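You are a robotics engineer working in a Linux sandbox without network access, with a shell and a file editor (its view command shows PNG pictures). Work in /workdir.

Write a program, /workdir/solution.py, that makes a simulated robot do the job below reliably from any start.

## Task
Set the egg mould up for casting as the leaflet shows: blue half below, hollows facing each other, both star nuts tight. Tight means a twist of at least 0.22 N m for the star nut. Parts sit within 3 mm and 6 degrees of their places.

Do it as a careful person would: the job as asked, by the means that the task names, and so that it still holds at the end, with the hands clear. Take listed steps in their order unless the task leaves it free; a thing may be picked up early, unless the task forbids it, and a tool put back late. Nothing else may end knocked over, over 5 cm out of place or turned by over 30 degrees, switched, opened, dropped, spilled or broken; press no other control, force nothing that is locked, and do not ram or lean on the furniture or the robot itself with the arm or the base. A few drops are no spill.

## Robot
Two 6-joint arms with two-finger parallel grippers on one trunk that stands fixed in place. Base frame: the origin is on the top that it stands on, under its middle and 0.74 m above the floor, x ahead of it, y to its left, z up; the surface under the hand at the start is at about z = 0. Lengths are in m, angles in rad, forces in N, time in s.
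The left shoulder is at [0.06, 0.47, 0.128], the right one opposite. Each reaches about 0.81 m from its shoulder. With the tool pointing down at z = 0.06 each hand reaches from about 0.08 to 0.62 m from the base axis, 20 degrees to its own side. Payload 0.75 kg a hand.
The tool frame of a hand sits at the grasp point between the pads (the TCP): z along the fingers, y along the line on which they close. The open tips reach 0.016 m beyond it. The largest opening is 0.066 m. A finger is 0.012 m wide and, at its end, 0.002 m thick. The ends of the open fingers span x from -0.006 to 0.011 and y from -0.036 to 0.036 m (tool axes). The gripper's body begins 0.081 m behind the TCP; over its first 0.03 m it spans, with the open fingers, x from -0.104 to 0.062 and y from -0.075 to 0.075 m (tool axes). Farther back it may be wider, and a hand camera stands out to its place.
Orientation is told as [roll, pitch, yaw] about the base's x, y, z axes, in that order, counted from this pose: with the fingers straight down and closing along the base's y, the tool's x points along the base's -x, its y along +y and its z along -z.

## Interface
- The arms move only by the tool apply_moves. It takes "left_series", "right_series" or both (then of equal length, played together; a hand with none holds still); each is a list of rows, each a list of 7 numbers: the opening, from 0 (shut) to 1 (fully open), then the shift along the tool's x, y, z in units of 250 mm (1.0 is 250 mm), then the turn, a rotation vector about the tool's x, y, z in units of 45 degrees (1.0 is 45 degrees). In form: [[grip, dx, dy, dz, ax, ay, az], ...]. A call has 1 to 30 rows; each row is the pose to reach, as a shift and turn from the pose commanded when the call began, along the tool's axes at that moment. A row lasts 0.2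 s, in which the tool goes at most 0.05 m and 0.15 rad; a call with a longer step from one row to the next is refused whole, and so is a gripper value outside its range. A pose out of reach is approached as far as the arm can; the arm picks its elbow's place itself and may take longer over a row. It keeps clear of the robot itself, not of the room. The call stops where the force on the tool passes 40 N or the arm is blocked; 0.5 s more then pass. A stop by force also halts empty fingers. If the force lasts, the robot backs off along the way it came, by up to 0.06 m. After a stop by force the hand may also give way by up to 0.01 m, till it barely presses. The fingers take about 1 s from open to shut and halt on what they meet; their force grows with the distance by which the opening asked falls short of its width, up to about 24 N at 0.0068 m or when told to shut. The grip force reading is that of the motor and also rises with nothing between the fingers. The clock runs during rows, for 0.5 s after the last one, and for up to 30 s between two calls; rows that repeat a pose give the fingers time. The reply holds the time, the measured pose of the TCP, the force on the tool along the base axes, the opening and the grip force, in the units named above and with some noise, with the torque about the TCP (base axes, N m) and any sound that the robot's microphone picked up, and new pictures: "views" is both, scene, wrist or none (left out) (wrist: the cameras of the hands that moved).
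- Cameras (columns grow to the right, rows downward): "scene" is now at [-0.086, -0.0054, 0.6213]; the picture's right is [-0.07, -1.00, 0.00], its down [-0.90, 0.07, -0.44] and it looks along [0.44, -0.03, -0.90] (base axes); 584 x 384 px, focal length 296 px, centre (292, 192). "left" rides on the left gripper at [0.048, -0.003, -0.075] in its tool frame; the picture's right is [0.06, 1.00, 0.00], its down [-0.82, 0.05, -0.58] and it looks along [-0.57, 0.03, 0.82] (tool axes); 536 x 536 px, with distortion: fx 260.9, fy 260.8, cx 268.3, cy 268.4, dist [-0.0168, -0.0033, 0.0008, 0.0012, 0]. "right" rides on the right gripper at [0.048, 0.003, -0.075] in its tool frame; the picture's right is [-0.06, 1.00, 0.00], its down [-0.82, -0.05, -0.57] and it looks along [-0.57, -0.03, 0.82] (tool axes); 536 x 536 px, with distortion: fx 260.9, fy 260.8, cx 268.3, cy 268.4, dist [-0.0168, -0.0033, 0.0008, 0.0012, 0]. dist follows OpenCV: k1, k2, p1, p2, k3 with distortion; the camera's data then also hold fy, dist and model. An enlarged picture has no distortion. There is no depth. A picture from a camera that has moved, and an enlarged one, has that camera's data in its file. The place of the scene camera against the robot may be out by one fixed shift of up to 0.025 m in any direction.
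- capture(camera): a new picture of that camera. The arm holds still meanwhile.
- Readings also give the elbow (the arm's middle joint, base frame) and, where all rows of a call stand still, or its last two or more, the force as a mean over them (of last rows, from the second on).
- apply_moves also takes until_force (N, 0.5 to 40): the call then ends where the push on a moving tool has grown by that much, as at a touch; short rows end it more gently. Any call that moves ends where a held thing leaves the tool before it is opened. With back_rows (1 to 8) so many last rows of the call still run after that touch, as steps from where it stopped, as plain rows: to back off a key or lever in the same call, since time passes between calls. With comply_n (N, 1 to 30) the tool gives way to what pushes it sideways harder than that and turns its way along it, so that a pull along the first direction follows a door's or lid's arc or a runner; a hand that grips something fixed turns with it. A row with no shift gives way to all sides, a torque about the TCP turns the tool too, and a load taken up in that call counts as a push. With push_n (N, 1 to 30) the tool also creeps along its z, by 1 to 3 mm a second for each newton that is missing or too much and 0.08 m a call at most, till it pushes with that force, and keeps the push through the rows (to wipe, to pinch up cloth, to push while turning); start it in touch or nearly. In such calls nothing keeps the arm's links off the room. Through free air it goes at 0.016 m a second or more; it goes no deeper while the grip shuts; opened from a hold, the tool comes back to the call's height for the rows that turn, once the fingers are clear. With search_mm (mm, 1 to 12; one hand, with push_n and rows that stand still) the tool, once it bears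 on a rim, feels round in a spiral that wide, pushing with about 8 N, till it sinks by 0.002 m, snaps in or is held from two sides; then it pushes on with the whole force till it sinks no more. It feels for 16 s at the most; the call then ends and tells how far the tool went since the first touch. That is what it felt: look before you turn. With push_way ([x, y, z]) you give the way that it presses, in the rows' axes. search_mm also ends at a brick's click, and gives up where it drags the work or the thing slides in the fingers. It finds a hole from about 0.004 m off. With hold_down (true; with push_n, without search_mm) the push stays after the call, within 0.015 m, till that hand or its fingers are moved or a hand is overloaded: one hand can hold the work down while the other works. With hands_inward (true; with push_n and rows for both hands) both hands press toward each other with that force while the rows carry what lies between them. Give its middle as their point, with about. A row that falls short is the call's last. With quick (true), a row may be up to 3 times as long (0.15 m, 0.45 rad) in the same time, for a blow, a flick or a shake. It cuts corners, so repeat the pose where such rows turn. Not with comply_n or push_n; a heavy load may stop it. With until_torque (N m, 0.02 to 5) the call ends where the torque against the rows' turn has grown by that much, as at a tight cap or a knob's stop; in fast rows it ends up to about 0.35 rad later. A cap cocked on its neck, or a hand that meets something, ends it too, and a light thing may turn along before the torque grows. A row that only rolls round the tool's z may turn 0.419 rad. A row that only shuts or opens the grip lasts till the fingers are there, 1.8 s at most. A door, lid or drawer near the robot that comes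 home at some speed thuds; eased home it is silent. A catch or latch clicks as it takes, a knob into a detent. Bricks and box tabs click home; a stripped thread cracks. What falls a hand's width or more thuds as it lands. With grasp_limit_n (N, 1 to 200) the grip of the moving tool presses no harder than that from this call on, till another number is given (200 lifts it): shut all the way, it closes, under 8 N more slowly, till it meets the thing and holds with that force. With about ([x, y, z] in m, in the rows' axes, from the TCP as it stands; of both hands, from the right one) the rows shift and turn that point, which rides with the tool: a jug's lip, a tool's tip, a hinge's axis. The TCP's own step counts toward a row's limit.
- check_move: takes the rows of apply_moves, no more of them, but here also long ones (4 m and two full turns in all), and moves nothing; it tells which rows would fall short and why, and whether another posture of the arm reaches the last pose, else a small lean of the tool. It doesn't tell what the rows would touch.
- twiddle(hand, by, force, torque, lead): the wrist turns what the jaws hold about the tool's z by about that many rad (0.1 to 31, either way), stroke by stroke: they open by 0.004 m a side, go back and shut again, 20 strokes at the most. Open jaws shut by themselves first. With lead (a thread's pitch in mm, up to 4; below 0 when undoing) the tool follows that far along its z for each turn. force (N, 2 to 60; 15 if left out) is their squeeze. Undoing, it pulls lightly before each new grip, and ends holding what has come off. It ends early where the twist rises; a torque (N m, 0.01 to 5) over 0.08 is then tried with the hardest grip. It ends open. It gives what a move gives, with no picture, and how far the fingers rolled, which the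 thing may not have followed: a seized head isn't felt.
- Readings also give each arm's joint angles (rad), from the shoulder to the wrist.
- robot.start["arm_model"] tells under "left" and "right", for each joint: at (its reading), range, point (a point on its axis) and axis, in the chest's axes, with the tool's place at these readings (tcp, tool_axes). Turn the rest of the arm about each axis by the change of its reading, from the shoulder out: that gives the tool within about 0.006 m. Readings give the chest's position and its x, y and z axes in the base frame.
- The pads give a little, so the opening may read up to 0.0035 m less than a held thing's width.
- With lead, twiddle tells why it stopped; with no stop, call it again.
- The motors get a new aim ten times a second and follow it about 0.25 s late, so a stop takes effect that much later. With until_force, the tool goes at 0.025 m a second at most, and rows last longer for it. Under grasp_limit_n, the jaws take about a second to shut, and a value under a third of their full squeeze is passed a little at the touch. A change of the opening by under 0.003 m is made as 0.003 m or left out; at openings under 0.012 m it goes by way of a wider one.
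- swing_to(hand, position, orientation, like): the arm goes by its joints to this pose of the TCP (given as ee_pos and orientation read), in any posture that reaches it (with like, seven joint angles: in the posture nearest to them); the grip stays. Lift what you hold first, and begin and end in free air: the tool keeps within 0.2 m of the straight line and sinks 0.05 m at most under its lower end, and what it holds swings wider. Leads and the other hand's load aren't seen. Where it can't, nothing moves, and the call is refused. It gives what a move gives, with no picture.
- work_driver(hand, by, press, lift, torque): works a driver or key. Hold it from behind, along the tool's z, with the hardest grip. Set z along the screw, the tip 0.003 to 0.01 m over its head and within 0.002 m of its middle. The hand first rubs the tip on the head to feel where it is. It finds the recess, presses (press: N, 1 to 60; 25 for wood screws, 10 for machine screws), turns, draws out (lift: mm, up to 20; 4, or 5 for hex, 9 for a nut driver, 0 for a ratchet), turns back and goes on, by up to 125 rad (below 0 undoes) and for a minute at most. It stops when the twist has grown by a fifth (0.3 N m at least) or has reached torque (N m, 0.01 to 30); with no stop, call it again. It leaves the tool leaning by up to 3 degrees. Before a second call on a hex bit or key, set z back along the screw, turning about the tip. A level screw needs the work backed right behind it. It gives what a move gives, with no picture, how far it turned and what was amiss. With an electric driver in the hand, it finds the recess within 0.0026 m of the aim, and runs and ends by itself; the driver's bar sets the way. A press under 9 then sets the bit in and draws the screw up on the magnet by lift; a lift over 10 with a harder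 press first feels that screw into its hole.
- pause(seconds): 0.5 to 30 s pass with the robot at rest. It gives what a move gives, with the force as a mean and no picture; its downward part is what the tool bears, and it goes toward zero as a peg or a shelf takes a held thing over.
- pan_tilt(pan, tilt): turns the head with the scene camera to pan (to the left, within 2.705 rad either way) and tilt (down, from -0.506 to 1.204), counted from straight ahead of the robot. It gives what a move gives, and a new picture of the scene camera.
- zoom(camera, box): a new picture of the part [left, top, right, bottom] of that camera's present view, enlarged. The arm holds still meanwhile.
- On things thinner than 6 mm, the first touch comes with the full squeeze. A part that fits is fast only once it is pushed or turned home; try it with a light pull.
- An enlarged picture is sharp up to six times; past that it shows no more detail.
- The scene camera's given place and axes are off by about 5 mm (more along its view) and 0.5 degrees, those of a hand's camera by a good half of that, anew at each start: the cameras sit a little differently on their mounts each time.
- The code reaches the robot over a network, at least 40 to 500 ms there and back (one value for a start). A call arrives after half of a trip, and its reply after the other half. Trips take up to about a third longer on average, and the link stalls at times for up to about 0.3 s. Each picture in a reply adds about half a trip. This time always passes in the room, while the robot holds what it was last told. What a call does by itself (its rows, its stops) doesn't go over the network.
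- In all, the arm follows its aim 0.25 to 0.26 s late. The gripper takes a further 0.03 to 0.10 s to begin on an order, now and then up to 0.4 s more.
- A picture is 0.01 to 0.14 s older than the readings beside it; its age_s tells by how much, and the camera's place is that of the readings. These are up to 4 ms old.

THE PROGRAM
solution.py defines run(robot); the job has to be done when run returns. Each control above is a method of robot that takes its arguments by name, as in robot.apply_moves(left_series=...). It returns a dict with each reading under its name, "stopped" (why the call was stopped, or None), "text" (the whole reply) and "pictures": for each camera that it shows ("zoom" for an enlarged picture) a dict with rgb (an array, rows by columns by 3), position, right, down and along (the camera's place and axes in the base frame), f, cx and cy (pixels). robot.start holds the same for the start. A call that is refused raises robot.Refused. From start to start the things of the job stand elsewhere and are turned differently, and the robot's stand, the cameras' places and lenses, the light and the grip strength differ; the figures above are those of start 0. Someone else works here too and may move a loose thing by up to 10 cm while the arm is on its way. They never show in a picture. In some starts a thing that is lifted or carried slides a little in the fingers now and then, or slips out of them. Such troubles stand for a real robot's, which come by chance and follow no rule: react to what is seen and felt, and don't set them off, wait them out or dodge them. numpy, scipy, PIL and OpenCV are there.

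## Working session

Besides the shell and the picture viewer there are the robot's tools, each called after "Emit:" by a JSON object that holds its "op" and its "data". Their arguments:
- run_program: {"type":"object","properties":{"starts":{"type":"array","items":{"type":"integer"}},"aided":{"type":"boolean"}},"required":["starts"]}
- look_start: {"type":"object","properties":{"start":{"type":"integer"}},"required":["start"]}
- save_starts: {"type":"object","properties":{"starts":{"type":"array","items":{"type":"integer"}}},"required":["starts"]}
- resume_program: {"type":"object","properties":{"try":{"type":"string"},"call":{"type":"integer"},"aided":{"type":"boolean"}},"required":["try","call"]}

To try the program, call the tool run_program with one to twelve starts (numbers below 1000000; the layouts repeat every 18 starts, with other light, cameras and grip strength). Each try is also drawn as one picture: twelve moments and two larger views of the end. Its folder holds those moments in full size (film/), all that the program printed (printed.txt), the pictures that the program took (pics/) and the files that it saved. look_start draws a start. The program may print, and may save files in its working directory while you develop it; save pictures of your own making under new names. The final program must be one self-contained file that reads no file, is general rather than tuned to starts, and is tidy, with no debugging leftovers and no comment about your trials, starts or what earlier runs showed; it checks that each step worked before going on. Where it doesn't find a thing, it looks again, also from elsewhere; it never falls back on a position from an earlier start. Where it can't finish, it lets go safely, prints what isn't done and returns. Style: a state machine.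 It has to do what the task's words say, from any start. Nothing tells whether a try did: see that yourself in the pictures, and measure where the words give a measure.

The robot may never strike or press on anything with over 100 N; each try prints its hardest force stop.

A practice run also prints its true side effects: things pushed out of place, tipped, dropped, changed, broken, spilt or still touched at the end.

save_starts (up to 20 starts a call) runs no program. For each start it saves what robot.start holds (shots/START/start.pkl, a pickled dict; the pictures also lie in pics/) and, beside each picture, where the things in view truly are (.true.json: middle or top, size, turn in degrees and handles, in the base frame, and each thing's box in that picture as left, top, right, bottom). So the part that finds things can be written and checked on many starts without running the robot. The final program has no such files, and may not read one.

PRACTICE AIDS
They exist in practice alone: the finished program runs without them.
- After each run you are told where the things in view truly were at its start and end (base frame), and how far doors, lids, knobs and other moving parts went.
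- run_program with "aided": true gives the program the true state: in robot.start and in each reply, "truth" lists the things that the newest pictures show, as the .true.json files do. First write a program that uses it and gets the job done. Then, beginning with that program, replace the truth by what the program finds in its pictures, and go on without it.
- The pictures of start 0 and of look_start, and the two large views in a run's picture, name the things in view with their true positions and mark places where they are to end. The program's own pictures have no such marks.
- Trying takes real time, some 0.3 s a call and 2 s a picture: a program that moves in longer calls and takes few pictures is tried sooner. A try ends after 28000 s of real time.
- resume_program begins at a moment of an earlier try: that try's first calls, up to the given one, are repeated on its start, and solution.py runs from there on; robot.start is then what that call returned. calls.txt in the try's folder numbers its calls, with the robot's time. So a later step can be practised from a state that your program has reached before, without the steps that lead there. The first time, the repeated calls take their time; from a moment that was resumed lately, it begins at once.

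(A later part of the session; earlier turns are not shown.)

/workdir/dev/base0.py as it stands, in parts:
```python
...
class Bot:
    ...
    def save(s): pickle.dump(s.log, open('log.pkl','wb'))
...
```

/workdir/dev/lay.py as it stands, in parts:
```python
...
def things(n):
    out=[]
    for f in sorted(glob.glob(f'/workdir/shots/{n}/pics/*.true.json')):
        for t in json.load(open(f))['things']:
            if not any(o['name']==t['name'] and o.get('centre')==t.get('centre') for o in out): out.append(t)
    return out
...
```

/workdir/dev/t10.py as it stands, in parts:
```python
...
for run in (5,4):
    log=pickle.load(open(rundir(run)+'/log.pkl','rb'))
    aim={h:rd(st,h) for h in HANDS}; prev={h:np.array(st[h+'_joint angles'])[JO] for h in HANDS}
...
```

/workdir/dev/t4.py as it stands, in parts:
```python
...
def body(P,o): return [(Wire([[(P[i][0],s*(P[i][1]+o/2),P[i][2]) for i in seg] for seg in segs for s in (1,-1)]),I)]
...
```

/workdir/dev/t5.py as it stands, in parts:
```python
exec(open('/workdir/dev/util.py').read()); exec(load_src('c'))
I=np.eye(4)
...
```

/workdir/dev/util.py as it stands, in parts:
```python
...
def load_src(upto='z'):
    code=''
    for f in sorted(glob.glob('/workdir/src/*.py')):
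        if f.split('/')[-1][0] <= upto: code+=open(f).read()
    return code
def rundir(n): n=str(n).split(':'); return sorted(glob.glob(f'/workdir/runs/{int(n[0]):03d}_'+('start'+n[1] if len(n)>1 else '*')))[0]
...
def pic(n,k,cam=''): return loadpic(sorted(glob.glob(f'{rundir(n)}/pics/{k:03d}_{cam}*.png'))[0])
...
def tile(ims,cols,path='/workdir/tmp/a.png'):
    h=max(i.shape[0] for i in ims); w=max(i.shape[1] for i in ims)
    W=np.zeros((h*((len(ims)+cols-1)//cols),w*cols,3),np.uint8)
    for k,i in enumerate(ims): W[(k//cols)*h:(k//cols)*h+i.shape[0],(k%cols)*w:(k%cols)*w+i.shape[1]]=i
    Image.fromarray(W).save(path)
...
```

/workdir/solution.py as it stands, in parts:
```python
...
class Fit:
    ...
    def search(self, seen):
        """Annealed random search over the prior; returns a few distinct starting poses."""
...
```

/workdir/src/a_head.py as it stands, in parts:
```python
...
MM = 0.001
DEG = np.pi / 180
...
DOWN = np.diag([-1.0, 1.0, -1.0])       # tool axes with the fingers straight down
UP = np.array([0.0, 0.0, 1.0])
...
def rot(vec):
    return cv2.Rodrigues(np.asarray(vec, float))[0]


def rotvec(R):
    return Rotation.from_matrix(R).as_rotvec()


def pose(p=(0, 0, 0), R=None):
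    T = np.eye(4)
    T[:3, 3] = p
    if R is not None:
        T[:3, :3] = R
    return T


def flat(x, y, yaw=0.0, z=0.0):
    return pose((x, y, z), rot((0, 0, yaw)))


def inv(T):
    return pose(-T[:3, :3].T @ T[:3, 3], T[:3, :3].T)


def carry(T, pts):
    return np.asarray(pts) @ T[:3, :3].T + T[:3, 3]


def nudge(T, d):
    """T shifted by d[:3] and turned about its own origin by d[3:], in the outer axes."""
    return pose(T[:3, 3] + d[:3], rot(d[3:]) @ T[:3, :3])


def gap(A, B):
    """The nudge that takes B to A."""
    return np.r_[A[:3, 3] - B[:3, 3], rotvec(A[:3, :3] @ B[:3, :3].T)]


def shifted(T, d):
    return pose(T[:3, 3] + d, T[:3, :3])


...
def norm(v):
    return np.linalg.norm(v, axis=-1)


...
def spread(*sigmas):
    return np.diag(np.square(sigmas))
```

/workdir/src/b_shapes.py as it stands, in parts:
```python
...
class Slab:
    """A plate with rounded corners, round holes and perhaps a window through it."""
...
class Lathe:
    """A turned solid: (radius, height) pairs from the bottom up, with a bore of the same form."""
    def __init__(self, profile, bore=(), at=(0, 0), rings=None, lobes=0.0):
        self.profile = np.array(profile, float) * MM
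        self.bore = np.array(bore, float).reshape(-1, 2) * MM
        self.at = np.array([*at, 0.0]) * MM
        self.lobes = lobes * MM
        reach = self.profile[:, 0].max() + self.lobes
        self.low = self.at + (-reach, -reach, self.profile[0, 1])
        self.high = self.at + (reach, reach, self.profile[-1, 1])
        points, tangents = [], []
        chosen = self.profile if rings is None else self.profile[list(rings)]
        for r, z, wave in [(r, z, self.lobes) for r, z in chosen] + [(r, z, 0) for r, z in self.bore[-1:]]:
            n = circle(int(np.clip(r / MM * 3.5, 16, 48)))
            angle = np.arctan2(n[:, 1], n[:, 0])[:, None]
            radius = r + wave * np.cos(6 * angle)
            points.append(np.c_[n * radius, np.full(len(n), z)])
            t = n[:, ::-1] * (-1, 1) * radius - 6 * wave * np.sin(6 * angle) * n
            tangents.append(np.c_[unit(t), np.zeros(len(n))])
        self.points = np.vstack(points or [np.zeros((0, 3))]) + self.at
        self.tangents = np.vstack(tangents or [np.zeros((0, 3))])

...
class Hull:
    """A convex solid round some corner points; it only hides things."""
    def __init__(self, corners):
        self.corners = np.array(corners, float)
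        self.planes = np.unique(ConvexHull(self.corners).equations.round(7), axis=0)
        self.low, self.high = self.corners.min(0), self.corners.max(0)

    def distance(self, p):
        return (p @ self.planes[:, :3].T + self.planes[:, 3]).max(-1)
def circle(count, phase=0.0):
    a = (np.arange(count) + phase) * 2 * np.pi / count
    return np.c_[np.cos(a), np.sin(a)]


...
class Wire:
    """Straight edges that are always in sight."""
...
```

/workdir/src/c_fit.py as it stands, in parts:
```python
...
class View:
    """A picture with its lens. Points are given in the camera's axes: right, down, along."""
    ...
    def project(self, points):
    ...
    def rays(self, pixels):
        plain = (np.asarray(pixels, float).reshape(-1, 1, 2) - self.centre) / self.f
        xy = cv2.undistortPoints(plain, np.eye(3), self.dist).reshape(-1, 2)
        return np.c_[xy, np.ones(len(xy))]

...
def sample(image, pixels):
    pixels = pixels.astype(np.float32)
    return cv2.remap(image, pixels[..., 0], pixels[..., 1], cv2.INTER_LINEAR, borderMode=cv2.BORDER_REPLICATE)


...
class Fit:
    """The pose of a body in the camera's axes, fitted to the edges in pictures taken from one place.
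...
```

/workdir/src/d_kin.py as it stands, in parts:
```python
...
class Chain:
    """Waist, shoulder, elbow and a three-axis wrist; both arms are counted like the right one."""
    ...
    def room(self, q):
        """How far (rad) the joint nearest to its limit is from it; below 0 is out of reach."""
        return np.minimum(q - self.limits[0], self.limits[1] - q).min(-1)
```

```bash
cd /workdir; cat > dev/t11.py <<'E'
exec(open('/workdir/dev/util.py').read()); exec(load_src('d'))
out=pickle.load(open(rundir(8)+'/log.pkl','rb')); ims=[]
for k,(T,p) in enumerate(out):
    v=View(p); img=cv2.resize(v.rgb,None,fx=1.5,fy=1.5,interpolation=cv2.INTER_CUBIC)
    img=(255*(img/255.)**0.6).astype(np.uint8)
    A=inv(v.given)@T; e=np.array([1,0,0]) if k!=1 else np.array([0,1,0])
    P=lambda a,z: tuple(int(x) for x in (v.project(carry(A,(e*a+UP*z)*MM))+.5)*1.5)
    for a in range(-120,121,20):
        cv2.line(img,P(a,20),P(a,-240),(0,255,0) if a else (255,0,0),1); cv2.putText(img,str(a),P(a,20),0,.4,(0,0,255))
    for z in range(20,-241,-20):
        cv2.line(img,P(-120,z),P(120,z),(0,255,0) if z else (255,0,0),1); cv2.putText(img,str(z),P(120,z),0,.4,(0,0,255))
    ims.append(img)
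tile(ims[:2],2)
E
python3 dev/t11.py
```

```text
(no output)
```

View /workdir/tmp/a.png

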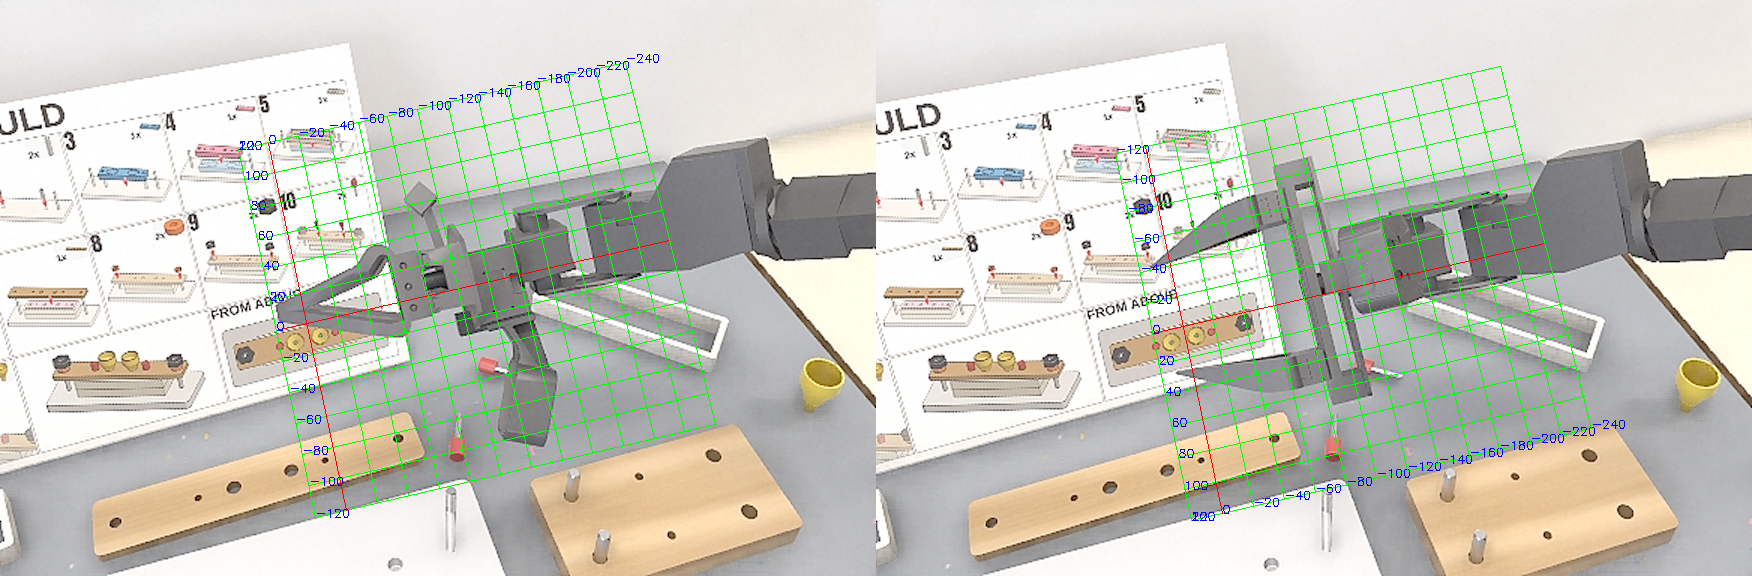

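```bash
cd /workdir; cat > src/e_parts.py <<'E'

# ---------------------------------------------------------------- the parts of the set (mm)

ORIGIN = np.eye(4)
HALF_TURN = flat(0, 0, np.pi)


def lying(height, middle, slope=0.0):
    """A turned part on its side along x, its top towards +x, with a point of its axis over the origin."""
    return pose((0, 0, height * MM), rot((0, np.pi / 2 - slope, 0))) @ pose((0, 0, -middle * MM))


class Kind:
    """A sort of thing. Its origin is the middle of its underside as it sits in the set, its length along x.

    grips: (width, height of the pinch, leans of the tool in degrees); rests: how it can lie on the table.
    """

    def __init__(self, name, solids, colour=None, grips=(), rests=(ORIGIN,), folds=2):
        self.name, self.colour, self.grips, self.rests, self.folds = name, colour, grips, rests, folds
        self.body = [(solid, ORIGIN) for solid in solids]
        self.low, self.high = np.min([s.low for s in solids], 0), np.max([s.high for s in solids], 0)
        self.height = self.high[2]
        self.middle = (self.low + self.high) / 2
        self.radius = norm(self.high - self.middle)
        self.points = np.vstack([s.points for s in solids])

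    def distance(self, p):
        return np.min([solid.distance(p) for solid, _ in self.body], 0)


def both(*holes):
    return [(side * x, 0, diameter) for x, diameter in holes for side in (-1, 1)]


STUD = [(3.9, 18), (3.9, 95), (2.9, 97)]
BASE = Kind("base", [Slab(300, 110, 18, 8.4, both((74, 11)))] + [Lathe(STUD, at=(x, 0), rings=[2]) for x in (-118, 118)])
BLOCK = Kind("pin block", [Slab(190, 100, 24, 6, [(x, y, d) for x, d in ((-68, 11), (-8, 6.5), (60, 12.3)) for y in (-27, 27)])], folds=1)
GUIDE = Kind("guide pin", [Lathe([(3.7, 0), (5, 2.5), (5, 49.5), (3.7, 52)], rings=[0, 3])], rests=[ORIGIN, lying(5, 26)], folds=0)
BLUE = Kind("blue half", [Slab(170, 44, 22, 3.6, both((74, 10.4)))])
PINK = Kind("pink half", [Slab(170, 44, 22, 3.6, both((74, 10.4), (53, 5.4), (24, 11.4)))])
JACKET = Kind("jacket", [Slab(183, 57, 21, 4.4, window=(171, 45))])
PLATE = Kind("clamp plate", [Slab(270, 50, 10, 7.1, both((118, 8.7), (53, 5.4), (24, 11.6)))])
SPACER = Kind("spacer", [Lathe([(12, 0), (12, 9)], [(4.5, 0), (4.5, 9)])], folds=0)
NUT = Kind("star nut", [Lathe([(16.4, 3.7), (16.4, 17)], [(4.35, 3.7), (4.35, 17)], lobes=1.24),
                        Lathe([(9, 0), (9, 3.7)], [(4.35, 0), (4.35, 3.7)], rings=[])], folds=6)
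CORE = Kind("core pin", [Lathe([(7, 30), (7, 45), (6, 46)], rings=[0, 1]), Lathe([(1.3, 0), (2.5, 2), (2.5, 30)], rings=[0])],
            rests=[lying(7, 38)], folds=0)
SPOUT = Kind("spout", [Lathe([(4.8, 0), (5.5, 1), (5.5, 16), (9, 16.01), (9, 19), (17, 36), (17, 50)],
                             [(3.5, 0), (3.5, 16), (7, 19), (15, 36), (15, 50)], rings=[0, 6])], folds=0)
E
cat > dev/sv.py <<'E'
exec(open('/workdir/dev/util.py').read()); exec(load_src('e'))
sys.path.insert(0,'/workdir/dev'); import lay
def stitch(pictures):
    first=pictures[0]; f=first['f']
    lo=np.min([np.array([-p['cx'],-p['cy']])*f/p['f'] for p in pictures],0); hi=np.max([(np.array(p['rgb'].shape[1::-1])-(p['cx'],p['cy']))*f/p['f'] for p in pictures],0)
    size=np.round(hi-lo).astype(int); canvas=np.zeros((size[1],size[0],3),np.uint8)
    for p in pictures:
        k=f/p['f']; M=np.array([[k,0,-lo[0]-.5-k*(p['cx']-.5)],[0,k,-lo[1]-.5-k*(p['cy']-.5)]])
        cv2.warpAffine(np.ascontiguousarray(p['rgb']),M,tuple(size),canvas,cv2.INTER_CUBIC,cv2.BORDER_TRANSPARENT)
    return View({**first,'rgb':canvas,'cx':-lo[0],'cy':-lo[1]})
KN={'lower mould half':BLUE,'upper mould half':PINK,'clamp plate':PLATE,'guide pin':GUIDE,'mould jacket':JACKET,'spacer':SPACER,'core pin':CORE,'pouring spout':SPOUT,'star nut':NUT,'mould base':BASE,'pin block':BLOCK}
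def tpose(t):
    k=KN[t['name']]; c=t['centre']; yaw=t['yaw']*DEG
    return flat(c[0],c[1],yaw,c[2])@pose(R=rot((t['tilt']*DEG,0,0)))@pose((0,0,-k.height/2 if k is not BASE else -.049))
def truth(n): return [(KN[t['name']],tpose(t)) for t in lay.things(n%18) if t['name'] in KN]
LAY=(0,1,3,4,5,6,9,12,13,15,16,17)
def sview(n): return stitch([pic(f'7:{n}',k) for k in range(4,10)])
E
cat > dev/t12.py <<'E'
exec(open('/workdir/dev/sv.py').read())
from collections import defaultdict
S=defaultdict(list); np.set_printoptions(precision=2)
for n in LAY:
    v=sview(n); C=v.given; tr=truth(n)
    # camera offset from the halves
    ds=[]
    for k,T in tr:
        if k in (BLUE,PINK,PLATE):
            F=Fit([v],k.body,inv(C)@T,spread(.012,.012,.012,.01,.01,.01)); ds.append(T[:3,3]-(C@F.pose)[:3,3])
    d=np.median(ds,0); C=shifted(C,d)
    g=np.stack(np.meshgrid(np.arange(.1,.55,.01),np.arange(-.35,.35,.01),[0.]),-1).reshape(-1,3)
    L=np.log(v.smooth+6); tab=np.median(sample(L,v.project(carry(inv(C),g))[None])[0],0)
    print(n,d*1e3,np.exp(tab)-6,end=' | ')
    for k,T in tr:
        F=Fit([v],k.body,inv(C)@T,spread(.003,.003,.003,.01,.01,.01))
        if k in (BLUE,PINK,PLATE,BASE,BLOCK): z=k.body[0][0].height; P=[(x,y,z) for x in np.linspace(-.07,.07,9) for y in (-.019,.019)]
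        elif k is JACKET: P=[(x,y,.021) for x in np.linspace(-.07,.07,9) for y in (-.0255,.0255)]
        elif k is SPACER: P=np.c_[circle(8)*.008,[.009]*8]
        elif k is NUT: P=np.c_[circle(8)*.011,[.017]*8]
        elif k is SPOUT: P=np.c_[circle(8)*.011,[.045]*8]
        elif k is CORE: P=np.c_[circle(8)*.003,[.038]*8]
        else: P=[(0,0,z) for z in np.linspace(.025,.05,6)]
        c=sample(L,v.project(carry(F.pose,P))[None])[0]-tab
        S[k.name].append(np.r_[np.median(np.c_[c.mean(1),c[:,0]-c[:,2],c[:,1]-(c[:,0]+c[:,2])/2],0),F.support])
print()
for k,x in S.items(): x=np.array(x); print(f'{k:12s}',len(x),x.mean(0),x.min(0),x.max(0))
E
python3 dev/t12.py
cat > dev/t13.py <<'E'
exec(open('/workdir/dev/sv.py').read())
v=View(pic('7:6',3)); Image.fromarray(cv2.resize(v.rgb[40:200,180:400],None,fx=4,fy=4,interpolation=cv2.INTER_CUBIC)).save('tmp/a.png')
E
python3 dev/t13.py
```

```text
0 [  8.19  -3.61 -12.13] [137.61 136.09 146.81] | 1 [ 2.52  7.94 -9.54] [124.95 128.82 134.23] | 3 [  0.19  -2.27 -36.68] [135.19 142.09 150.24] | 4 [ -0.17  -3.23 -19.19] [114.47 117.68 128.66] | 5 [  5.8    1.87 -18.3 ] [137.51 144.85 157.33] | 6 [  4.14  10.42 -16.33] [164.79 162.07 163.42] | 9 [ 0.62 -1.18 -5.39] [125.82 131.33 140.2 ] | 12 [-13.23   0.13 -13.6 ] [123.59 132.87 147.01] | 13 [  4.68  -3.77 -20.62] [141.89 145.71 146.62] | 15 [ -5.98  -2.81 -24.02] [133.68 134.16 133.98] | 16 [  4.81   0.56 -18.74] [127.19 138.74 152.76] | 17 [  1.98   2.02 -20.13] [128.16 136.39 148.36] | 
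blue half    12 [ 0.2  -0.61  0.11  0.93] [ 0.15 -0.7   0.1   0.78] [ 0.23 -0.54  0.15  0.98]
pink half    12 [ 0.3   0.32 -0.27  0.96] [ 0.27  0.17 -0.29  0.88] [ 0.33  0.38 -0.2   0.98]
clamp plate  12 [0.04 0.66 0.08 0.94] [0.01 0.62 0.07 0.85] [0.06 0.67 0.08 0.97]
guide pin    24 [-0.26  0.22  0.    0.69] [-0.35  0.08 -0.01  0.6 ] [-0.18  0.39  0.02  0.74]
jacket       24 [0.47 0.12 0.02 0.82] [ 0.38 -0.    0.01  0.76] [0.51 0.17 0.03 0.91]
spacer       24 [-0.03  1.19  0.03  0.91] [-0.13  0.95 -0.01  0.87] [0.04 1.37 0.09 0.95]
core pin     24 [-0.33  1.02 -0.45  0.69] [-0.53  0.77 -0.51  0.57] [-0.16  1.17 -0.39  0.77]
spout        24 [-0.83  1.78  0.62  0.86] [-0.96  1.54  0.53  0.76] [-0.68  2.05  0.71  0.97]
star nut     24 [-0.61  0.03 -0.    0.87] [-0.9   0.   -0.01  0.81] [-0.46  0.06  0.01  0.92]
base         6 [0.38 0.06 0.   0.84] [ 0.35  0.05 -0.    0.82] [0.42 0.08 0.01 0.86]
pin block    4 [0.01 0.61 0.07 0.93] [-0.01  0.59  0.06  0.93] [0.04 0.64 0.07 0.94]
```

View /workdir/tmp/a.png

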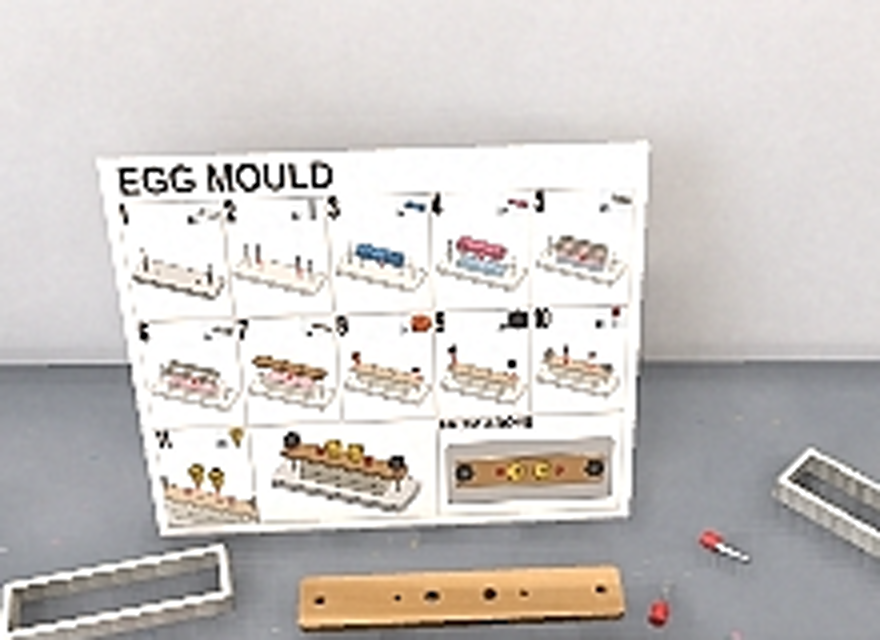

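```bash
cd /workdir; cat > dev/t13.py <<'E'
exec(open('/workdir/dev/sv.py').read())
v=View(pic('7:6',3)); C=shifted(v.given,np.array([4.14,10.42,-16.33])*MM)
px=np.array([(161,535),(630,518),(96,157),(651,141)])/4+(180,40)-.5
r=v.rays(px)@C[:3,:3].T
for d,z in zip(r,(0,0,.266,.266)): print(C[:3,3]+d*(z-C[2,3])/d[2])
print([t for n in range(18) for t in lay.things(n) if 'leaf' in t['name']][:2])
# overhead picture
for n in (6,):
    v=sview(n); C=shifted(v.given,np.array([4.14,10.42,-16.33])*MM)
    x,y=np.meshgrid(np.arange(.75,-.12,-.001),np.arange(.65,-.65,-.001),indexing='ij')
    im=sample(v.rgb,v.project(carry(inv(C),np.dstack([x,y,x*0+.01]))))
    for a in range(0,870,50): cv2.line(im,(0,a),(1300,a),(0,255,0),1) if a>450 else 0; cv2.putText(im,str(750-a),(0,a),0,.4,(255,0,0))
    for a in range(0,1300,50): cv2.line(im,(a,500),(a,870),(0,255,0),1); cv2.putText(im,str(650-a),(a,500),0,.4,(255,0,0))
    Image.fromarray(im).save('tmp/a.png')
E
python3 dev/t13.py
```

```text
[0.4578 0.2674 0.    ]
[ 0.4779 -0.1552  0.    ]
[0.6028 0.2742 0.266 ]
[ 0.6261 -0.1451  0.266 ]
[]
```

View /workdir/tmp/a.png

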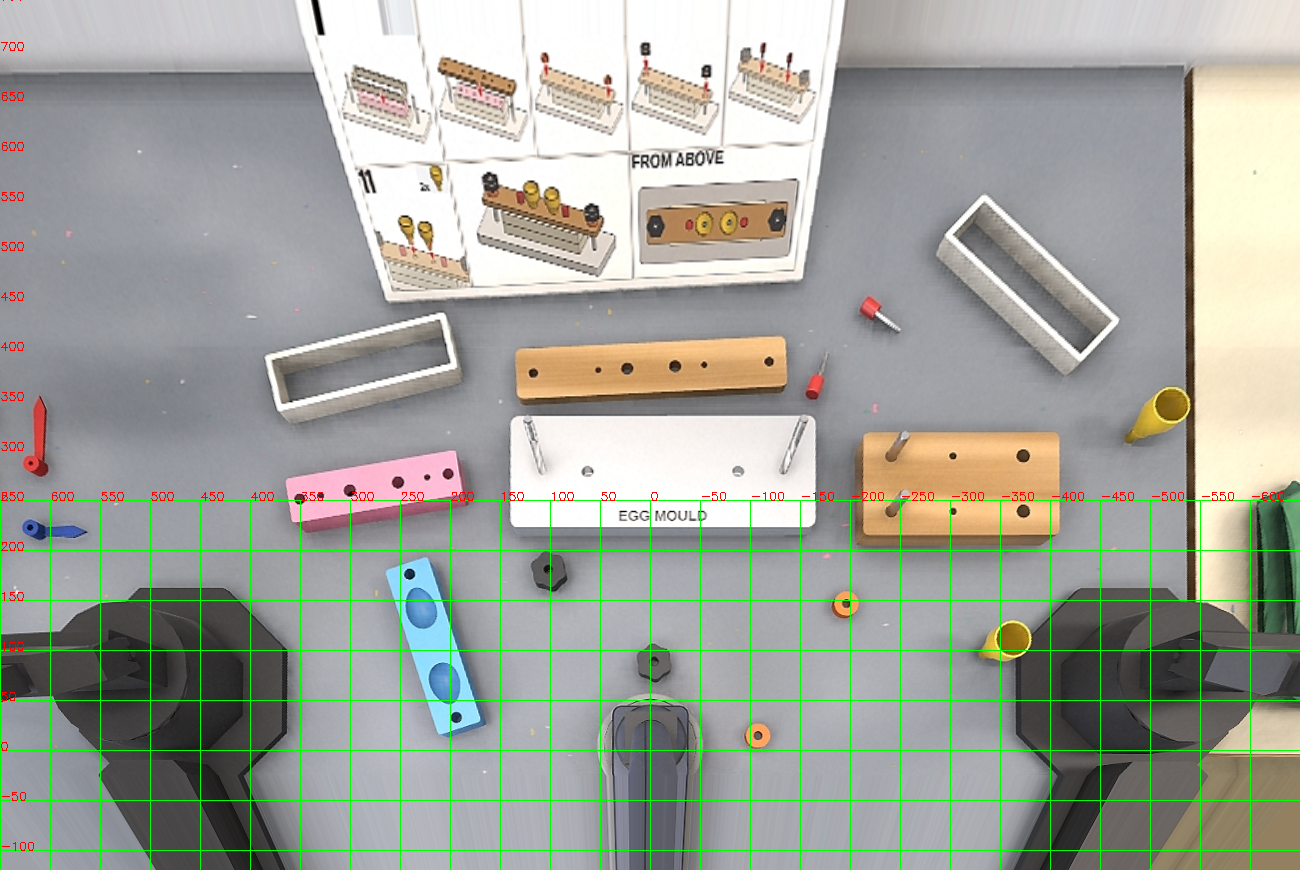

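```bash
cd /workdir; cat > dev/e7.py <<'E'
import re
def run(robot):
    def swing(T,h='right'):
        return robot.swing_to(hand=h,position=[float(x) for x in T[:3,3]],orientation=[float(x) for x in Rotation.from_matrix(T[:3,:3]@DOWN).as_euler('xyz')])
    A=pose((0.1,-0.25,0.15),rot((0,0,1.3))@DOWN); swing(A)
    def check(Ts,g):
        rows=[[g,*map(float,t[:3,3]/.25),*map(float,rotvec(t[:3,:3])/(np.pi/4))] for t in (inv(A)@T for T in Ts)]
        return robot.check_move(right_series=rows)['text']
    c=np.array([0.06,-0.47])
    for a in (85,64):
        d=np.array([np.cos(a*DEG),np.sin(a*DEG)])
        for spin,tilt,z,g in ((0,0,.018,.85),(0,15,.018,.85),(0,30,.018,.85),(0,45,.016,.85),(0,15,.05,.85),(0,15,.018,.3),(-90,15,.018,.35),(-90,30,.018,.35),(-45,20,.018,.35),(-45,0,.018,.35)):
            R=rot((0,0,a*DEG))@rot((0,tilt*DEG,0))@rot((0,0,spin*DEG))@DOWN
            rs=np.arange(0.19,0.085,-0.005)
            t=check([pose((*(c+d*x),z),R) for x in rs],g)
            m=re.search(r'\(row (\d+): (.*?); short by ([\d.]+)',t)
            print(a,spin,tilt,z,g,(round(rs[int(m[1])-1]+float(m[3]),3),m[2][:40]) if m else t[:80])
E
cat src/a_head.py dev/e7.py > solution.py
```

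```text
(no output)
```

Emit:
{"op": "run_program", "data": {"starts": [12], "aided": true}}

```text
start 12: the program ran to its end; ended at 8 s after 21 calls; force stops 0; side effects: none; picture: runs/009_start12/film.png
truly, at the start (base frame, m): lower mould half middle [0.091, 0.14, 0.011], turned -96.0 degrees; upper mould half middle [0.307, 0.224, 0.011], turned -101.0 degrees; clamp plate middle [0.444, -0.19, 0.005], turned -88.0 degrees; guide pin middle [0.287, -0.337, 0.03], turned -91.0 degrees; mould jacket middle [0.462, 0.258, 0.011], turned -173.0 degrees; spacer middle [0.114, -0.083, 0.005], turned 41.0 degrees; core pin middle [0.071, -0.344, 0.007], turned -99.0 degrees; pouring spout middle [0.188, -0.22, 0.025], turned 175.0 degrees; guide pin middle [0.341, -0.338, 0.03], turned -91.0 degrees; mould jacket middle [0.499, -0.487, 0.011], turned -126.0 degrees; spacer middle [0.172, -0.031, 0.005], turned -53.0 degrees; core pin middle [0.211, -0.317, 0.007], turned -39.0 degrees; pouring spout middle [0.478, -0.257, 0.025], turned 87.0 degrees; star nut middle [0.56, 0.135, 0.009], turned 31.0 degrees; star nut middle [0.191, 0.046, 0.009], turned 88.0 degrees; long clock hand middle [0.371, 0.523, 0.005], turned -90.0 degrees
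truly, at the end (base frame, m): lower mould half middle [0.091, 0.14, 0.011], turned -96.0 degrees; upper mould half middle [0.307, 0.224, 0.011], turned -101.0 degrees; clamp plate middle [0.444, -0.19, 0.005], turned -88.0 degrees; guide pin middle [0.287, -0.337, 0.03], turned -91.0 degrees; mould jacket middle [0.462, 0.258, 0.011], turned -173.0 degrees; spacer middle [0.114, -0.083, 0.005], turned 41.0 degrees; core pin middle [0.071, -0.344, 0.007], turned -99.0 degrees; pouring spout middle [0.188, -0.22, 0.025], turned 175.0 degrees; mould jacket middle [0.499, -0.487, 0.011], turned -126.0 degrees; spacer middle [0.172, -0.031, 0.005], turned -53.0 degrees; core pin middle [0.211, -0.317, 0.007], turned -39.0 degrees; pouring spout middle [0.478, -0.257, 0.025], turned 87.0 degrees; star nut middle [0.56, 0.135, 0.009], turned 31.0 degrees; star nut middle [0.191, 0.046, 0.009], turned 88.0 degrees; long clock hand middle [0.371, 0.523, 0.005], turned -90.0 degrees; flower tile middle [0.393, 0.593, 0.007], turned -95.0 degrees
85 0 0 0.018 0.85 (np.float64(0.158), "the arm would meet the robot's body")
85 0 15 0.018 0.85 (np.float64(0.121), "the arm would meet the robot's body")
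85 0 30 0.018 0.85 (np.float64(0.115), "the arm would meet the robot's body")
85 0 45 0.016 0.85 (np.float64(0.11), "the arm would meet the robot's body")
85 0 15 0.05 0.85 (np.float64(0.122), "the arm would meet the robot's body")
85 0 15 0.018 0.3 (np.float64(0.121), "the arm would meet the robot's body")
85 -90 15 0.018 0.35 (np.float64(0.156), "the arm would meet the robot's body")
85 -90 30 0.018 0.35 (np.float64(0.145), "the arm would meet the robot's body")
85 -45 20 0.018 0.35 (np.float64(0.141), "the arm would meet the robot's body")
85 -45 0 0.018 0.35 (np.float64(0.162), "the arm would meet the robot's body")
64 0 0 0.018 0.85 (np.float64(0.143), "the arm would meet the robot's body")
64 0 15 0.018 0.85 (np.float64(0.124), "the arm would meet the robot's body")
64 0 30 0.018 0.85 (np.float64(0.118), "the arm would meet the robot's body")
64 0 45 0.016 0.85 (np.float64(0.113), "the arm would meet the robot's body")
64 0 15 0.05 0.85 (np.float64(0.125), "the arm would meet the robot's body")
64 0 15 0.018 0.3 (np.float64(0.124), "the arm would meet the robot's body")
64 -90 15 0.018 0.35 (np.float64(0.158), "the arm would meet the robot's body")
64 -90 30 0.018 0.35 (np.float64(0.147), "the arm would meet the robot's body")
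64 -45 20 0.018 0.35 (np.float64(0.153), "the arm would meet the robot's body")
64 -45 0 0.018 0.35 (np.float64(0.174), "the arm would meet the robot's body")
```

```bash
cd /workdir; cat > src/e_parts.py <<'E'

# ---------------------------------------------------------------- the parts of the set (sizes in mm)

ORIGIN = np.eye(4)
TIP = 16 * MM           # from the TCP to the finger ends
FULL_OPENING = 66 * MM


def lying(height, middle, slope=0.0):
    """A turned part on its side along x, its top towards +x, with a point of its axis over the origin."""
    return pose((0, 0, height * MM), rot((0, np.pi / 2 - slope * DEG, 0))) @ pose((0, 0, -middle * MM))


class Grip:
    """A way to hold a part: the tool's pose in the part's axes, leaning about the line of closing."""

    def __init__(self, width, pinch, depth, lean, along=0, offset=3.0, cost=0.0, final=True, endwise=False):
        R = rot((np.pi / 2, 0, 0)) @ DOWN if endwise else rot((0, lean * DEG, 0)) @ DOWN
        self.width, self.cost, self.final = width * MM, cost, final
        self.pinch = np.array([offset * MM, 0, TIP - depth * MM])
        self.tool = pose(np.array([along, 0, pinch]) * MM - R @ self.pinch, R)


def grips(width, pinch, room, leans, fallen=False, **more):
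    """Grips at several leans, each as deep as the room under the pinch lets the finger ends go."""
    tilts = [(90 - abs(lean) if fallen else abs(lean)) * DEG for lean in leans]
    return [Grip(width, pinch, min(8.0, (room - 5 * np.sin(t)) / np.cos(t)), lean, **more) for lean, t in zip(leans, tilts)]


def bar_grips(width, pinch, room):
    return [g for along in (0, -20, 20) for g in grips(width, pinch, room, LEANS, along=along, cost=abs(along) / 15)]


class Kind:
    """A sort of thing. Its origin is the middle of its underside as it sits in the set, its length along x.

    colour: brightness, red over blue and green over both, as logarithms against the table, and their tolerances.
    rests: the ways it can lie on the table. folds: how many turns about z look alike, 0 for all.
    """

    def __init__(self, name, solids, colour=None, grips=(), rests=(ORIGIN,), folds=2):
        self.name, self.colour, self.grips, self.rests, self.folds = name, colour, grips, rests, folds
        self.body = [(solid, ORIGIN) for solid in solids]
        self.low, self.high = np.min([s.low for s in solids], 0), np.max([s.high for s in solids], 0)
        self.height, self.middle = self.high[2], (self.low + self.high) / 2
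        self.radius = norm(self.high - self.middle)
        self.points = np.vstack([s.points for s in solids])
        self.turns = np.array([flat(0, 0, a) for a in np.linspace(0, 2 * np.pi, folds or 24, endpoint=False)])

    def distance(self, p):
        return np.min([solid.distance(p) for solid, _ in self.body], 0)


def both(*holes):
    return [(side * x, 0, diameter) for x, diameter in holes for side in (-1, 1)]


LEANS = (0, -10, 10, -20, 20, -30, 30)
SLANTS = (-55, 55, -45, 45, -35, 35)
WOOD = (0.0, 0.65, 0.08), (0.3, 0.2, 0.1)
STUD = [(3.9, 18), (3.9, 95), (2.9, 97)]

BASE = Kind("base", [Slab(300, 110, 18, 8.4, both((74, 11)))] + [Lathe(STUD, at=(x, 0), rings=[2]) for x in (-118, 118)],
            ((0.38, 0.06, 0.0), (0.16, 0.12, 0.08)))
BLOCK = Kind("pin block", [Slab(190, 100, 24, 6, [(x, y, d) for x, d in ((-68, 11), (-8, 6.5), (60, 12.3)) for y in (-27, 27)])],
             WOOD, folds=1)
GUIDE = Kind("guide pin", [Lathe([(3.7, 0), (5, 2.5), (5, 49.5), (3.7, 52)], rings=[0, 3])], None,
             grips(10, 42, 20, LEANS) + grips(10, 38, 4, SLANTS, True) + grips(10, 26, 4, (-90, 90), True, final=False),
             [lying(5, 26)], folds=0)
BLUE = Kind("blue half", [Slab(170, 44, 22, 3.6, both((74, 10.4)))], ((0.1, -0.65, 0.11), (0.35, 0.25, 0.15)),
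            bar_grips(44, 11, 8))
PINK = Kind("pink half", [Slab(170, 44, 22, 3.6, both((74, 10.4), (53, 5.4), (24, 11.4)))],
            ((0.2, 0.33, -0.27), (0.35, 0.22, 0.13)), bar_grips(44, 11, 8))
JACKET = Kind("jacket", [Slab(183, 57, 21, 4.4, window=(171, 45))], ((0.42, 0.12, 0.02), (0.2, 0.17, 0.08)),
              bar_grips(57, 11, 8))
PLATE = Kind("clamp plate", [Slab(270, 50, 10, 7.1, both((118, 8.7), (53, 5.4), (24, 11.6)))], WOOD, bar_grips(50, 5, 3.5))
SPACER = Kind("spacer", [Lathe([(12, 0), (12, 9)], [(4.5, 0), (4.5, 9)])], ((-0.05, 1.2, 0.03), (0.3, 0.35, 0.14)),
              grips(24, 4.5, 3, LEANS), folds=0)
NUT = Kind("star nut", [Lathe([(16.4, 3.7), (16.4, 17)], [(4.35, 3.7), (4.35, 17)], lobes=-1.24),
                        Lathe([(9, 0), (9, 3.7)], [(4.35, 0), (4.35, 3.7)], rings=[])], ((-0.8, 0.03, 0.0), (0.42, 0.2, 0.1)),
           grips(31, 10.5, 7, [0], offset=0.0) + grips(31, 10.5, 7, LEANS[1:], final=False), folds=6)
CORE = Kind("core pin", [Lathe([(7, 30), (7, 45), (6, 46)], rings=[0, 1]), Lathe([(1.3, 0), (2.5, 2), (2.5, 30)], rings=[0])],
            ((-0.35, 1.05, -0.45), (0.45, 0.45, 0.18)),
            grips(14, 38, 5.5, SLANTS, True) + grips(14, 38, 5.5, (-90, 90, -75, 75, -105, 105), True, final=False)
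            + [Grip(46, 23, 3.4, 0, cost=1.5, final=False, endwise=True)],
            [lying(7, 38), lying(10, 38, -28)], folds=0)
SPOUT = Kind("spout", [Lathe([(4.8, 0), (5.5, 1), (5.5, 16), (9, 16.01), (9, 19), (17, 36), (17, 50)],
                             [(3.5, 0), (3.5, 16), (7, 19), (15, 36), (15, 50)], rings=[0, 6])],
             ((-0.5, 1.6, 0.6), (0.8, 0.6, 0.25)), grips(34, 43, 6, LEANS), folds=0)
LEAFLET = Kind("leaflet", [Wire([[(-0.21, 0, 0.001), (0.21, 0, 0.001)]]
                                + [[(x, 0, 0), (x, 0.073, 0.133)] for x in (-0.21, 0.21)]),
                           Hull([(x, y, z) for x in (-0.21, 0.21) for y, z in ((0, 0), (0.146, 0.266), (0.29, 0))])], folds=1)
LEAFLET.body, LEAFLET.distance = LEAFLET.body[:1], LEAFLET.body[1][0].distance
E
python3 - <<'E'
import re
p='/workdir/src/b_shapes.py'; s=open(p).read()
s=s.replace('''        self.low, self.high = self.corners.min(0), self.corners.max(0)
''','''        self.low, self.high = self.corners.min(0), self.corners.max(0)
        self.points = self.corners
''')
s=s.replace("reach = self.profile[:, 0].max() + self.lobes","reach = self.profile[:, 0].max() + abs(self.lobes)")
open(p,'w').write(s)
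E
cat > dev/t14.py <<'E'
exec(open('/workdir/dev/sv.py').read())
# nut lobes against the closing axis (y): flats must face y
a=np.array([0,30,60,90])*DEG; print(NUT.body[0][0].distance(np.c_[np.cos(a)*.02,np.sin(a)*.02,[.01]*4]))
E
python3 dev/t14.py
```

```text
[0.0048 0.0024 0.0048 0.0024]
```

```bash
cd /workdir; sed -i 's/lobes=-1.24/lobes=1.24/' src/e_parts.py; sed -i 's/max() + abs(self.lobes)/max() + self.lobes/' src/b_shapes.py
cat > src/f_belief.py <<'E'

# ---------------------------------------------------------------- what is known, and how well

def lever(start, end):
    """Turns a nudge about one point into the same motion about another."""
    J = np.eye(6)
    J[:3, 3:] = np.cross(np.eye(3), end - start).T
    return J


def axes(R):
    return np.kron(np.eye(2), R)


def doubt(across, up, tilt, spin):
    """A pose's covariance from deviations in mm and degrees."""
    return spread(across * MM, across * MM, up * MM, tilt * DEG, tilt * DEG, spin * DEG)


class Belief:
    """One Kalman filter over the poses of all things and the errors of the arms and the head."""

    def __init__(self):
        self.items, self.cov = [], np.zeros((0, 0))

    def add(self, item):
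        item.rows = slice(len(self.cov), len(self.cov) + 6)
        self.items.append(item)
        self.cov = np.pad(self.cov, (0, 6))
        return item

    def matrix(self, links):
        H = np.zeros((6, len(self.cov)))
        for item, J in links:
            H[:, item.rows] += J
        return H

    def derive(self, item, T, cov, links=()):
        """Gives the item a new pose whose error follows the linked items', with cov on top."""
        H = self.matrix(links)
        cross = H @ self.cov
        self.cov[item.rows], self.cov[:, item.rows] = cross, cross.T
        self.cov[item.rows, item.rows] = cross @ H.T + cov
        item.pose = T

    def loosen(self, item, cov):
        self.cov[item.rows, item.rows] += cov

    def variance(self, links):
        H = self.matrix(links)
        return H @ self.cov @ H.T

    def absorb(self, links, noise, fit):
        H = self.matrix(links)
        cross = self.cov @ H.T
        gain = cross @ np.linalg.inv(np.eye(6) + fit.information @ (H @ cross + noise))
        step = gain @ (fit.information + fit.stiffness) @ gap(fit.pose, fit.guess)
        self.cov -= gain @ fit.information @ cross.T
        self.cov = (self.cov + self.cov.T) / 2
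        for item in self.items:
            item.pose = nudge(item.pose, step[item.rows])


class Error:
    """How far a true pose is from the one reported."""

    def __init__(self, belief, cov):
        belief.derive(belief.add(self), ORIGIN, cov)

    def value(self):
        return gap(self.pose, ORIGIN)


class Thing:
    """Its pose is in the base frame, or in the tool's axes while an arm holds it; None while it is not found."""

    def __init__(self, belief, kind):
        self.kind, self.arm, self.seat, self.found = kind, None, None, False
        belief.derive(belief.add(self), ORIGIN, np.zeros((6, 6)))

    def place(self):
        return self.arm.tool() @ self.pose if self.arm else self.pose

    def middle(self):
        return carry(self.place(), self.kind.middle)

    def about_middle(self, cov, T=None):
        """A covariance meant for the thing's middle, as one for its origin; a round thing gets no spin."""
        T = self.pose if T is None else T
        J = lever(carry(T, self.kind.middle), T[:3, 3])
        if not self.kind.folds:
            J[3:, 3:] -= np.outer(T[:3, 2], T[:3, 2])
        return J @ cov @ J.T


class Eye:
    """A picture, the place it was taken from, and the errors that this place depends on."""

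    def __init__(self, view, place, errors, pivot, arm=None, blockers=()):
        self.view, self.place, self.errors, self.pivot = view, place, errors, pivot
        self.arm, self.blockers = arm, list(blockers)

    def pose(self):
        return self.place()

    def sight(self, thing):
        """The thing's pose in the camera's axes, and how it moves with the belief's items."""
        if thing.arm is self.arm is not None:
            back = inv(self.arm.mount)
            return back @ thing.pose, [(thing, axes(back[:3, :3]))]
        back, T = inv(self.place()), thing.place()
        turn = axes(back[:3, :3])
        return back @ T, [(thing, turn)] + [(e, -turn @ lever(self.pivot, T[:3, 3])) for e in self.errors]

    def in_front(self, thing, T, others):
        """The solids that may hide a thing whose pose in the camera's axes is T."""
        centre, found = carry(T, thing.kind.middle), list(self.blockers)
        for other in others:
            if other is not thing and other.found and other.kind is not LEAFLET:
                B = self.sight(other)[0]
                c = carry(B, other.kind.middle)
                nearest = centre * np.clip(c @ centre / (centre @ centre), 0, 1)
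                if norm(c - nearest) < other.kind.radius + thing.kind.radius:
                    found += [(solid, B, (1.5 if other.arm else -0.3) * MM) for solid, _ in other.kind.body]
        return found
E
cat > src/g_arm.py <<'E'

# ---------------------------------------------------------------- an arm

BLADE = np.array([(8.9, 0, 16.4), (-1.1, -0.2, 15.5), (8.9, 1, 16.4), (-1.1, 1, 15.5), (19, 27, -38), (-21, 27, -38),
                  (19, 5.5, -38), (-23.4, 6.1, -45), (-23, 7.5, -61), (-23, 27, -61), (19, 6, -61), (19, 27, -61)]) * MM
KNUCKLE = np.array([(x, y, z) for y in (5, 27) for x, z in
                    ((19, -40), (27, -46), (29, -52), (27, -59), (15, -80), (-20, -80), (-20, -60))]) * MM
FINGER_LINES = np.array([(8.88, 0.19, 16.33), (-1.1, -0.17, 15.46), (-23.45, 6.17, -45), (16.37, 20.02, -24)]) * MM
FINGER_HULLS = [(Hull(corners * (1, side, 1)), side) for corners in (BLADE, KNUCKLE) for side in (1, -1)]


class Trouble(Exception):
    """A step did not work."""


class Arm:
    """Moves one arm against the friction of its joints and keeps track of where its hand truly is."""

    LOCAL = doubt(2.0, 2.0, 0.7, 0.7)       # the part of the reading's error that changes with the posture

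    def __init__(self, robot, hand, belief):
        self.robot, self.hand, self.belief = robot, hand, belief
        self.chain = Chain(robot.start["arm_model"][hand], robot.start["chest position"])
        self.fixed, self.local = Error(belief, doubt(4, 4, 3, 3)), Error(belief, self.LOCAL)
        self.take(robot.start)
        self.aim, self.seen_at, self.width = self.rest_aim(self.q), self.q, FULL_OPENING
        self.mount = inv(self.read) @ View(robot.start["pictures"][hand]).given
        self.mount_known, self.load = False, None

    def take(self, reply):
        R = Rotation.from_euler("xyz", reply[self.hand + "_orientation"]).as_matrix() @ DOWN
        self.reply, self.read = reply, pose(reply[self.hand + "_ee_pos"], R)
        self.q, self.opening = self.chain.joints(self.read), reply[self.hand + "_opening"]
        return reply

    # -- true and read poses

    def likeness(self, q):
        return np.exp(-0.5 * np.sum(np.square((q - self.seen_at) / (0.6, 0.6, 0.8, 1.0, 1.0, 1.5))))

    def error(self, q):
        return self.fixed.value() + self.likeness(q) * self.local.value()

    def tool(self):
        return nudge(self.read, self.error(self.q))

    def joints(self, T):
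        """The joint readings at which the tool truly has the pose T."""
        return self.chain.joints(nudge(T, -self.error(self.chain.joints(T))))

    # -- friction

    def friction(self, q):
        """How far the aim must lie from each joint to bear its weight, and how much farther to make it slide."""
        out = norm(self.chain.tool(q)[:2, 3] - self.chain.shoulder[:2])
        return (np.array([0, 7.3 - 57 * out, -7.5, 0, -1.5, 0]) * 1e-3,
                np.array([2.6, 31 * out + 0.5, 8.5, 3.3, 5.0, 3.3]) * 1e-3)

    def rest_aim(self, q):
        return self.chain.tool(q + self.friction(q)[0])

    def rows(self, aims):
        """Aims as rows from the present aim, with rows put in where a step is too long."""
        rows, last = [], self.aim
        for T in aims:
            d = gap(T, last)
            count = int(max(norm(d[:3]) / 0.047, norm(d[3:]) / 0.143)) + 1
            for k in range(count):
                step = inv(self.aim) @ nudge(last, d * (k + 1) / count)
                rows.append([self.width / FULL_OPENING, *step[:3, 3] / 0.25, *rotvec(step[:3, :3]) / (np.pi / 4)])
            last = T
        return np.array(rows).tolist()

    def send(self, aims, views="none"):
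        """Plays the aims in as many calls as they need; gives the reason if one is stopped."""
        while aims:
            count = len(aims)
            while len(rows := self.rows(aims[:count])) > 30:
                count -= 1
            last = count == len(aims)
            self.take(self.robot.apply_moves(**{self.hand + "_series": rows}, views=views if last else "none"))
            if self.reply["stopped"]:
                self.aim = self.read
                return self.reply["stopped"]
            self.aim, aims = aims[count - 1], aims[count:]

    def play(self, path, press=False, views="none"):
        """Goes through the joint angles. Unless it is to press, it then eases off to where friction holds it still."""
        aims, lead, last = [], np.zeros(6), self.q
        for q in path:
            sag, band = self.friction(q)
            moving = np.abs(q - last) > 4e-4
            lead, last = np.where(moving, np.sign(q - last), lead), np.where(moving, q, last)
            aims.append(self.chain.tool(q + sag + lead * band))
        aims += aims[-1:] if press else aims[-1:] * 2 + [self.rest_aim(path[-1])]
        stopped = self.send(aims, views)
        if stopped:
            raise Trouble(f"the {self.hand} arm was stopped: {stopped}")
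        if not press:
            self.aim = self.rest_aim(self.q)

    def line(self, T, step=0.02, **options):
        """Goes straight to the true pose T."""
        start = self.tool()
        d = gap(T, start)
        count = int(max(norm(d[:3]) / step, norm(d[3:]) / (4 * step))) + 1
        path = [self.joints(nudge(start, d * (k + 1) / count)) for k in range(count)]
        if self.chain.room(np.array(path)).min() < -0.07 - max(0, -self.chain.room(self.q)):
            raise Trouble(f"a move is out of the {self.hand} arm's reach")
        self.play(path, **options)

    def miss(self, T, points):
        """How far points of the tool are from where the pose T would have them, sideways and in height."""
        d = carry(self.tool(), points) - carry(T, points)
        return norm(d[:, :2]).max(), np.abs(d[:, 2]).max()

    def settle(self, T, points, across, up=2 * MM, tries=4):
        for _ in range(tries):
            sideways, height = self.miss(T, points)
            if sideways < across and height < up:
                break
            self.line(T)

    def fingers(self, width, views="none"):
        self.width = float(np.clip(width, 0, FULL_OPENING))
        return self.send([self.aim], views)

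    # -- the hand's camera

    def eye(self):
        picture = self.reply.get("pictures", {}).get(self.hand)
        if picture is None:
            self.reply = self.robot.capture(camera=self.hand)
            picture = self.reply["pictures"][self.hand]
        view, self.reply = View(picture), {"stopped": None}
        if not self.mount_known and self.load is None:
            self.calibrate(view)
        keep = self.likeness(self.q)
        self.belief.derive(self.local, nudge(ORIGIN, keep * self.local.value()),
                           (1 - keep ** 2) * self.LOCAL + doubt(0.3, 0.3, 0.08, 0.08), [(self.local, keep * np.eye(6))])
        self.seen_at, read = self.q, self.read
        blockers = [(hull, inv(self.mount) @ pose((0, side * self.opening / 2, 0)), 1.5 * MM) for hull, side in FINGER_HULLS]
        return Eye(view, lambda: nudge(read, self.fixed.value() + self.local.value()) @ self.mount,
                   [self.fixed, self.local], read[:3, 3], self, blockers)

    def calibrate(self, view):
        """Finds how the camera sits on the hand from the fingers' edges in its picture."""
        corners = [(FINGER_LINES + (0, self.opening / 2, 0)) * (1, side, 1) for side in (1, -1)]
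        body = [(Wire([c[list(ends)] for c in corners for ends in ((0, 1), (1, 2), (0, 3))]), ORIGIN)]
        guess = inv(self.mount)
        J = lever(np.zeros(3), guess[:3, 3])
        fit = Fit([view], body, guess, J @ doubt(3, 3, 0.3, 0.3) @ J.T)
        if fit.support > 0.5:
            self.mount, self.mount_known = inv(fit.pose), fit.support > 0.7
E
```

```text
(no output)
```

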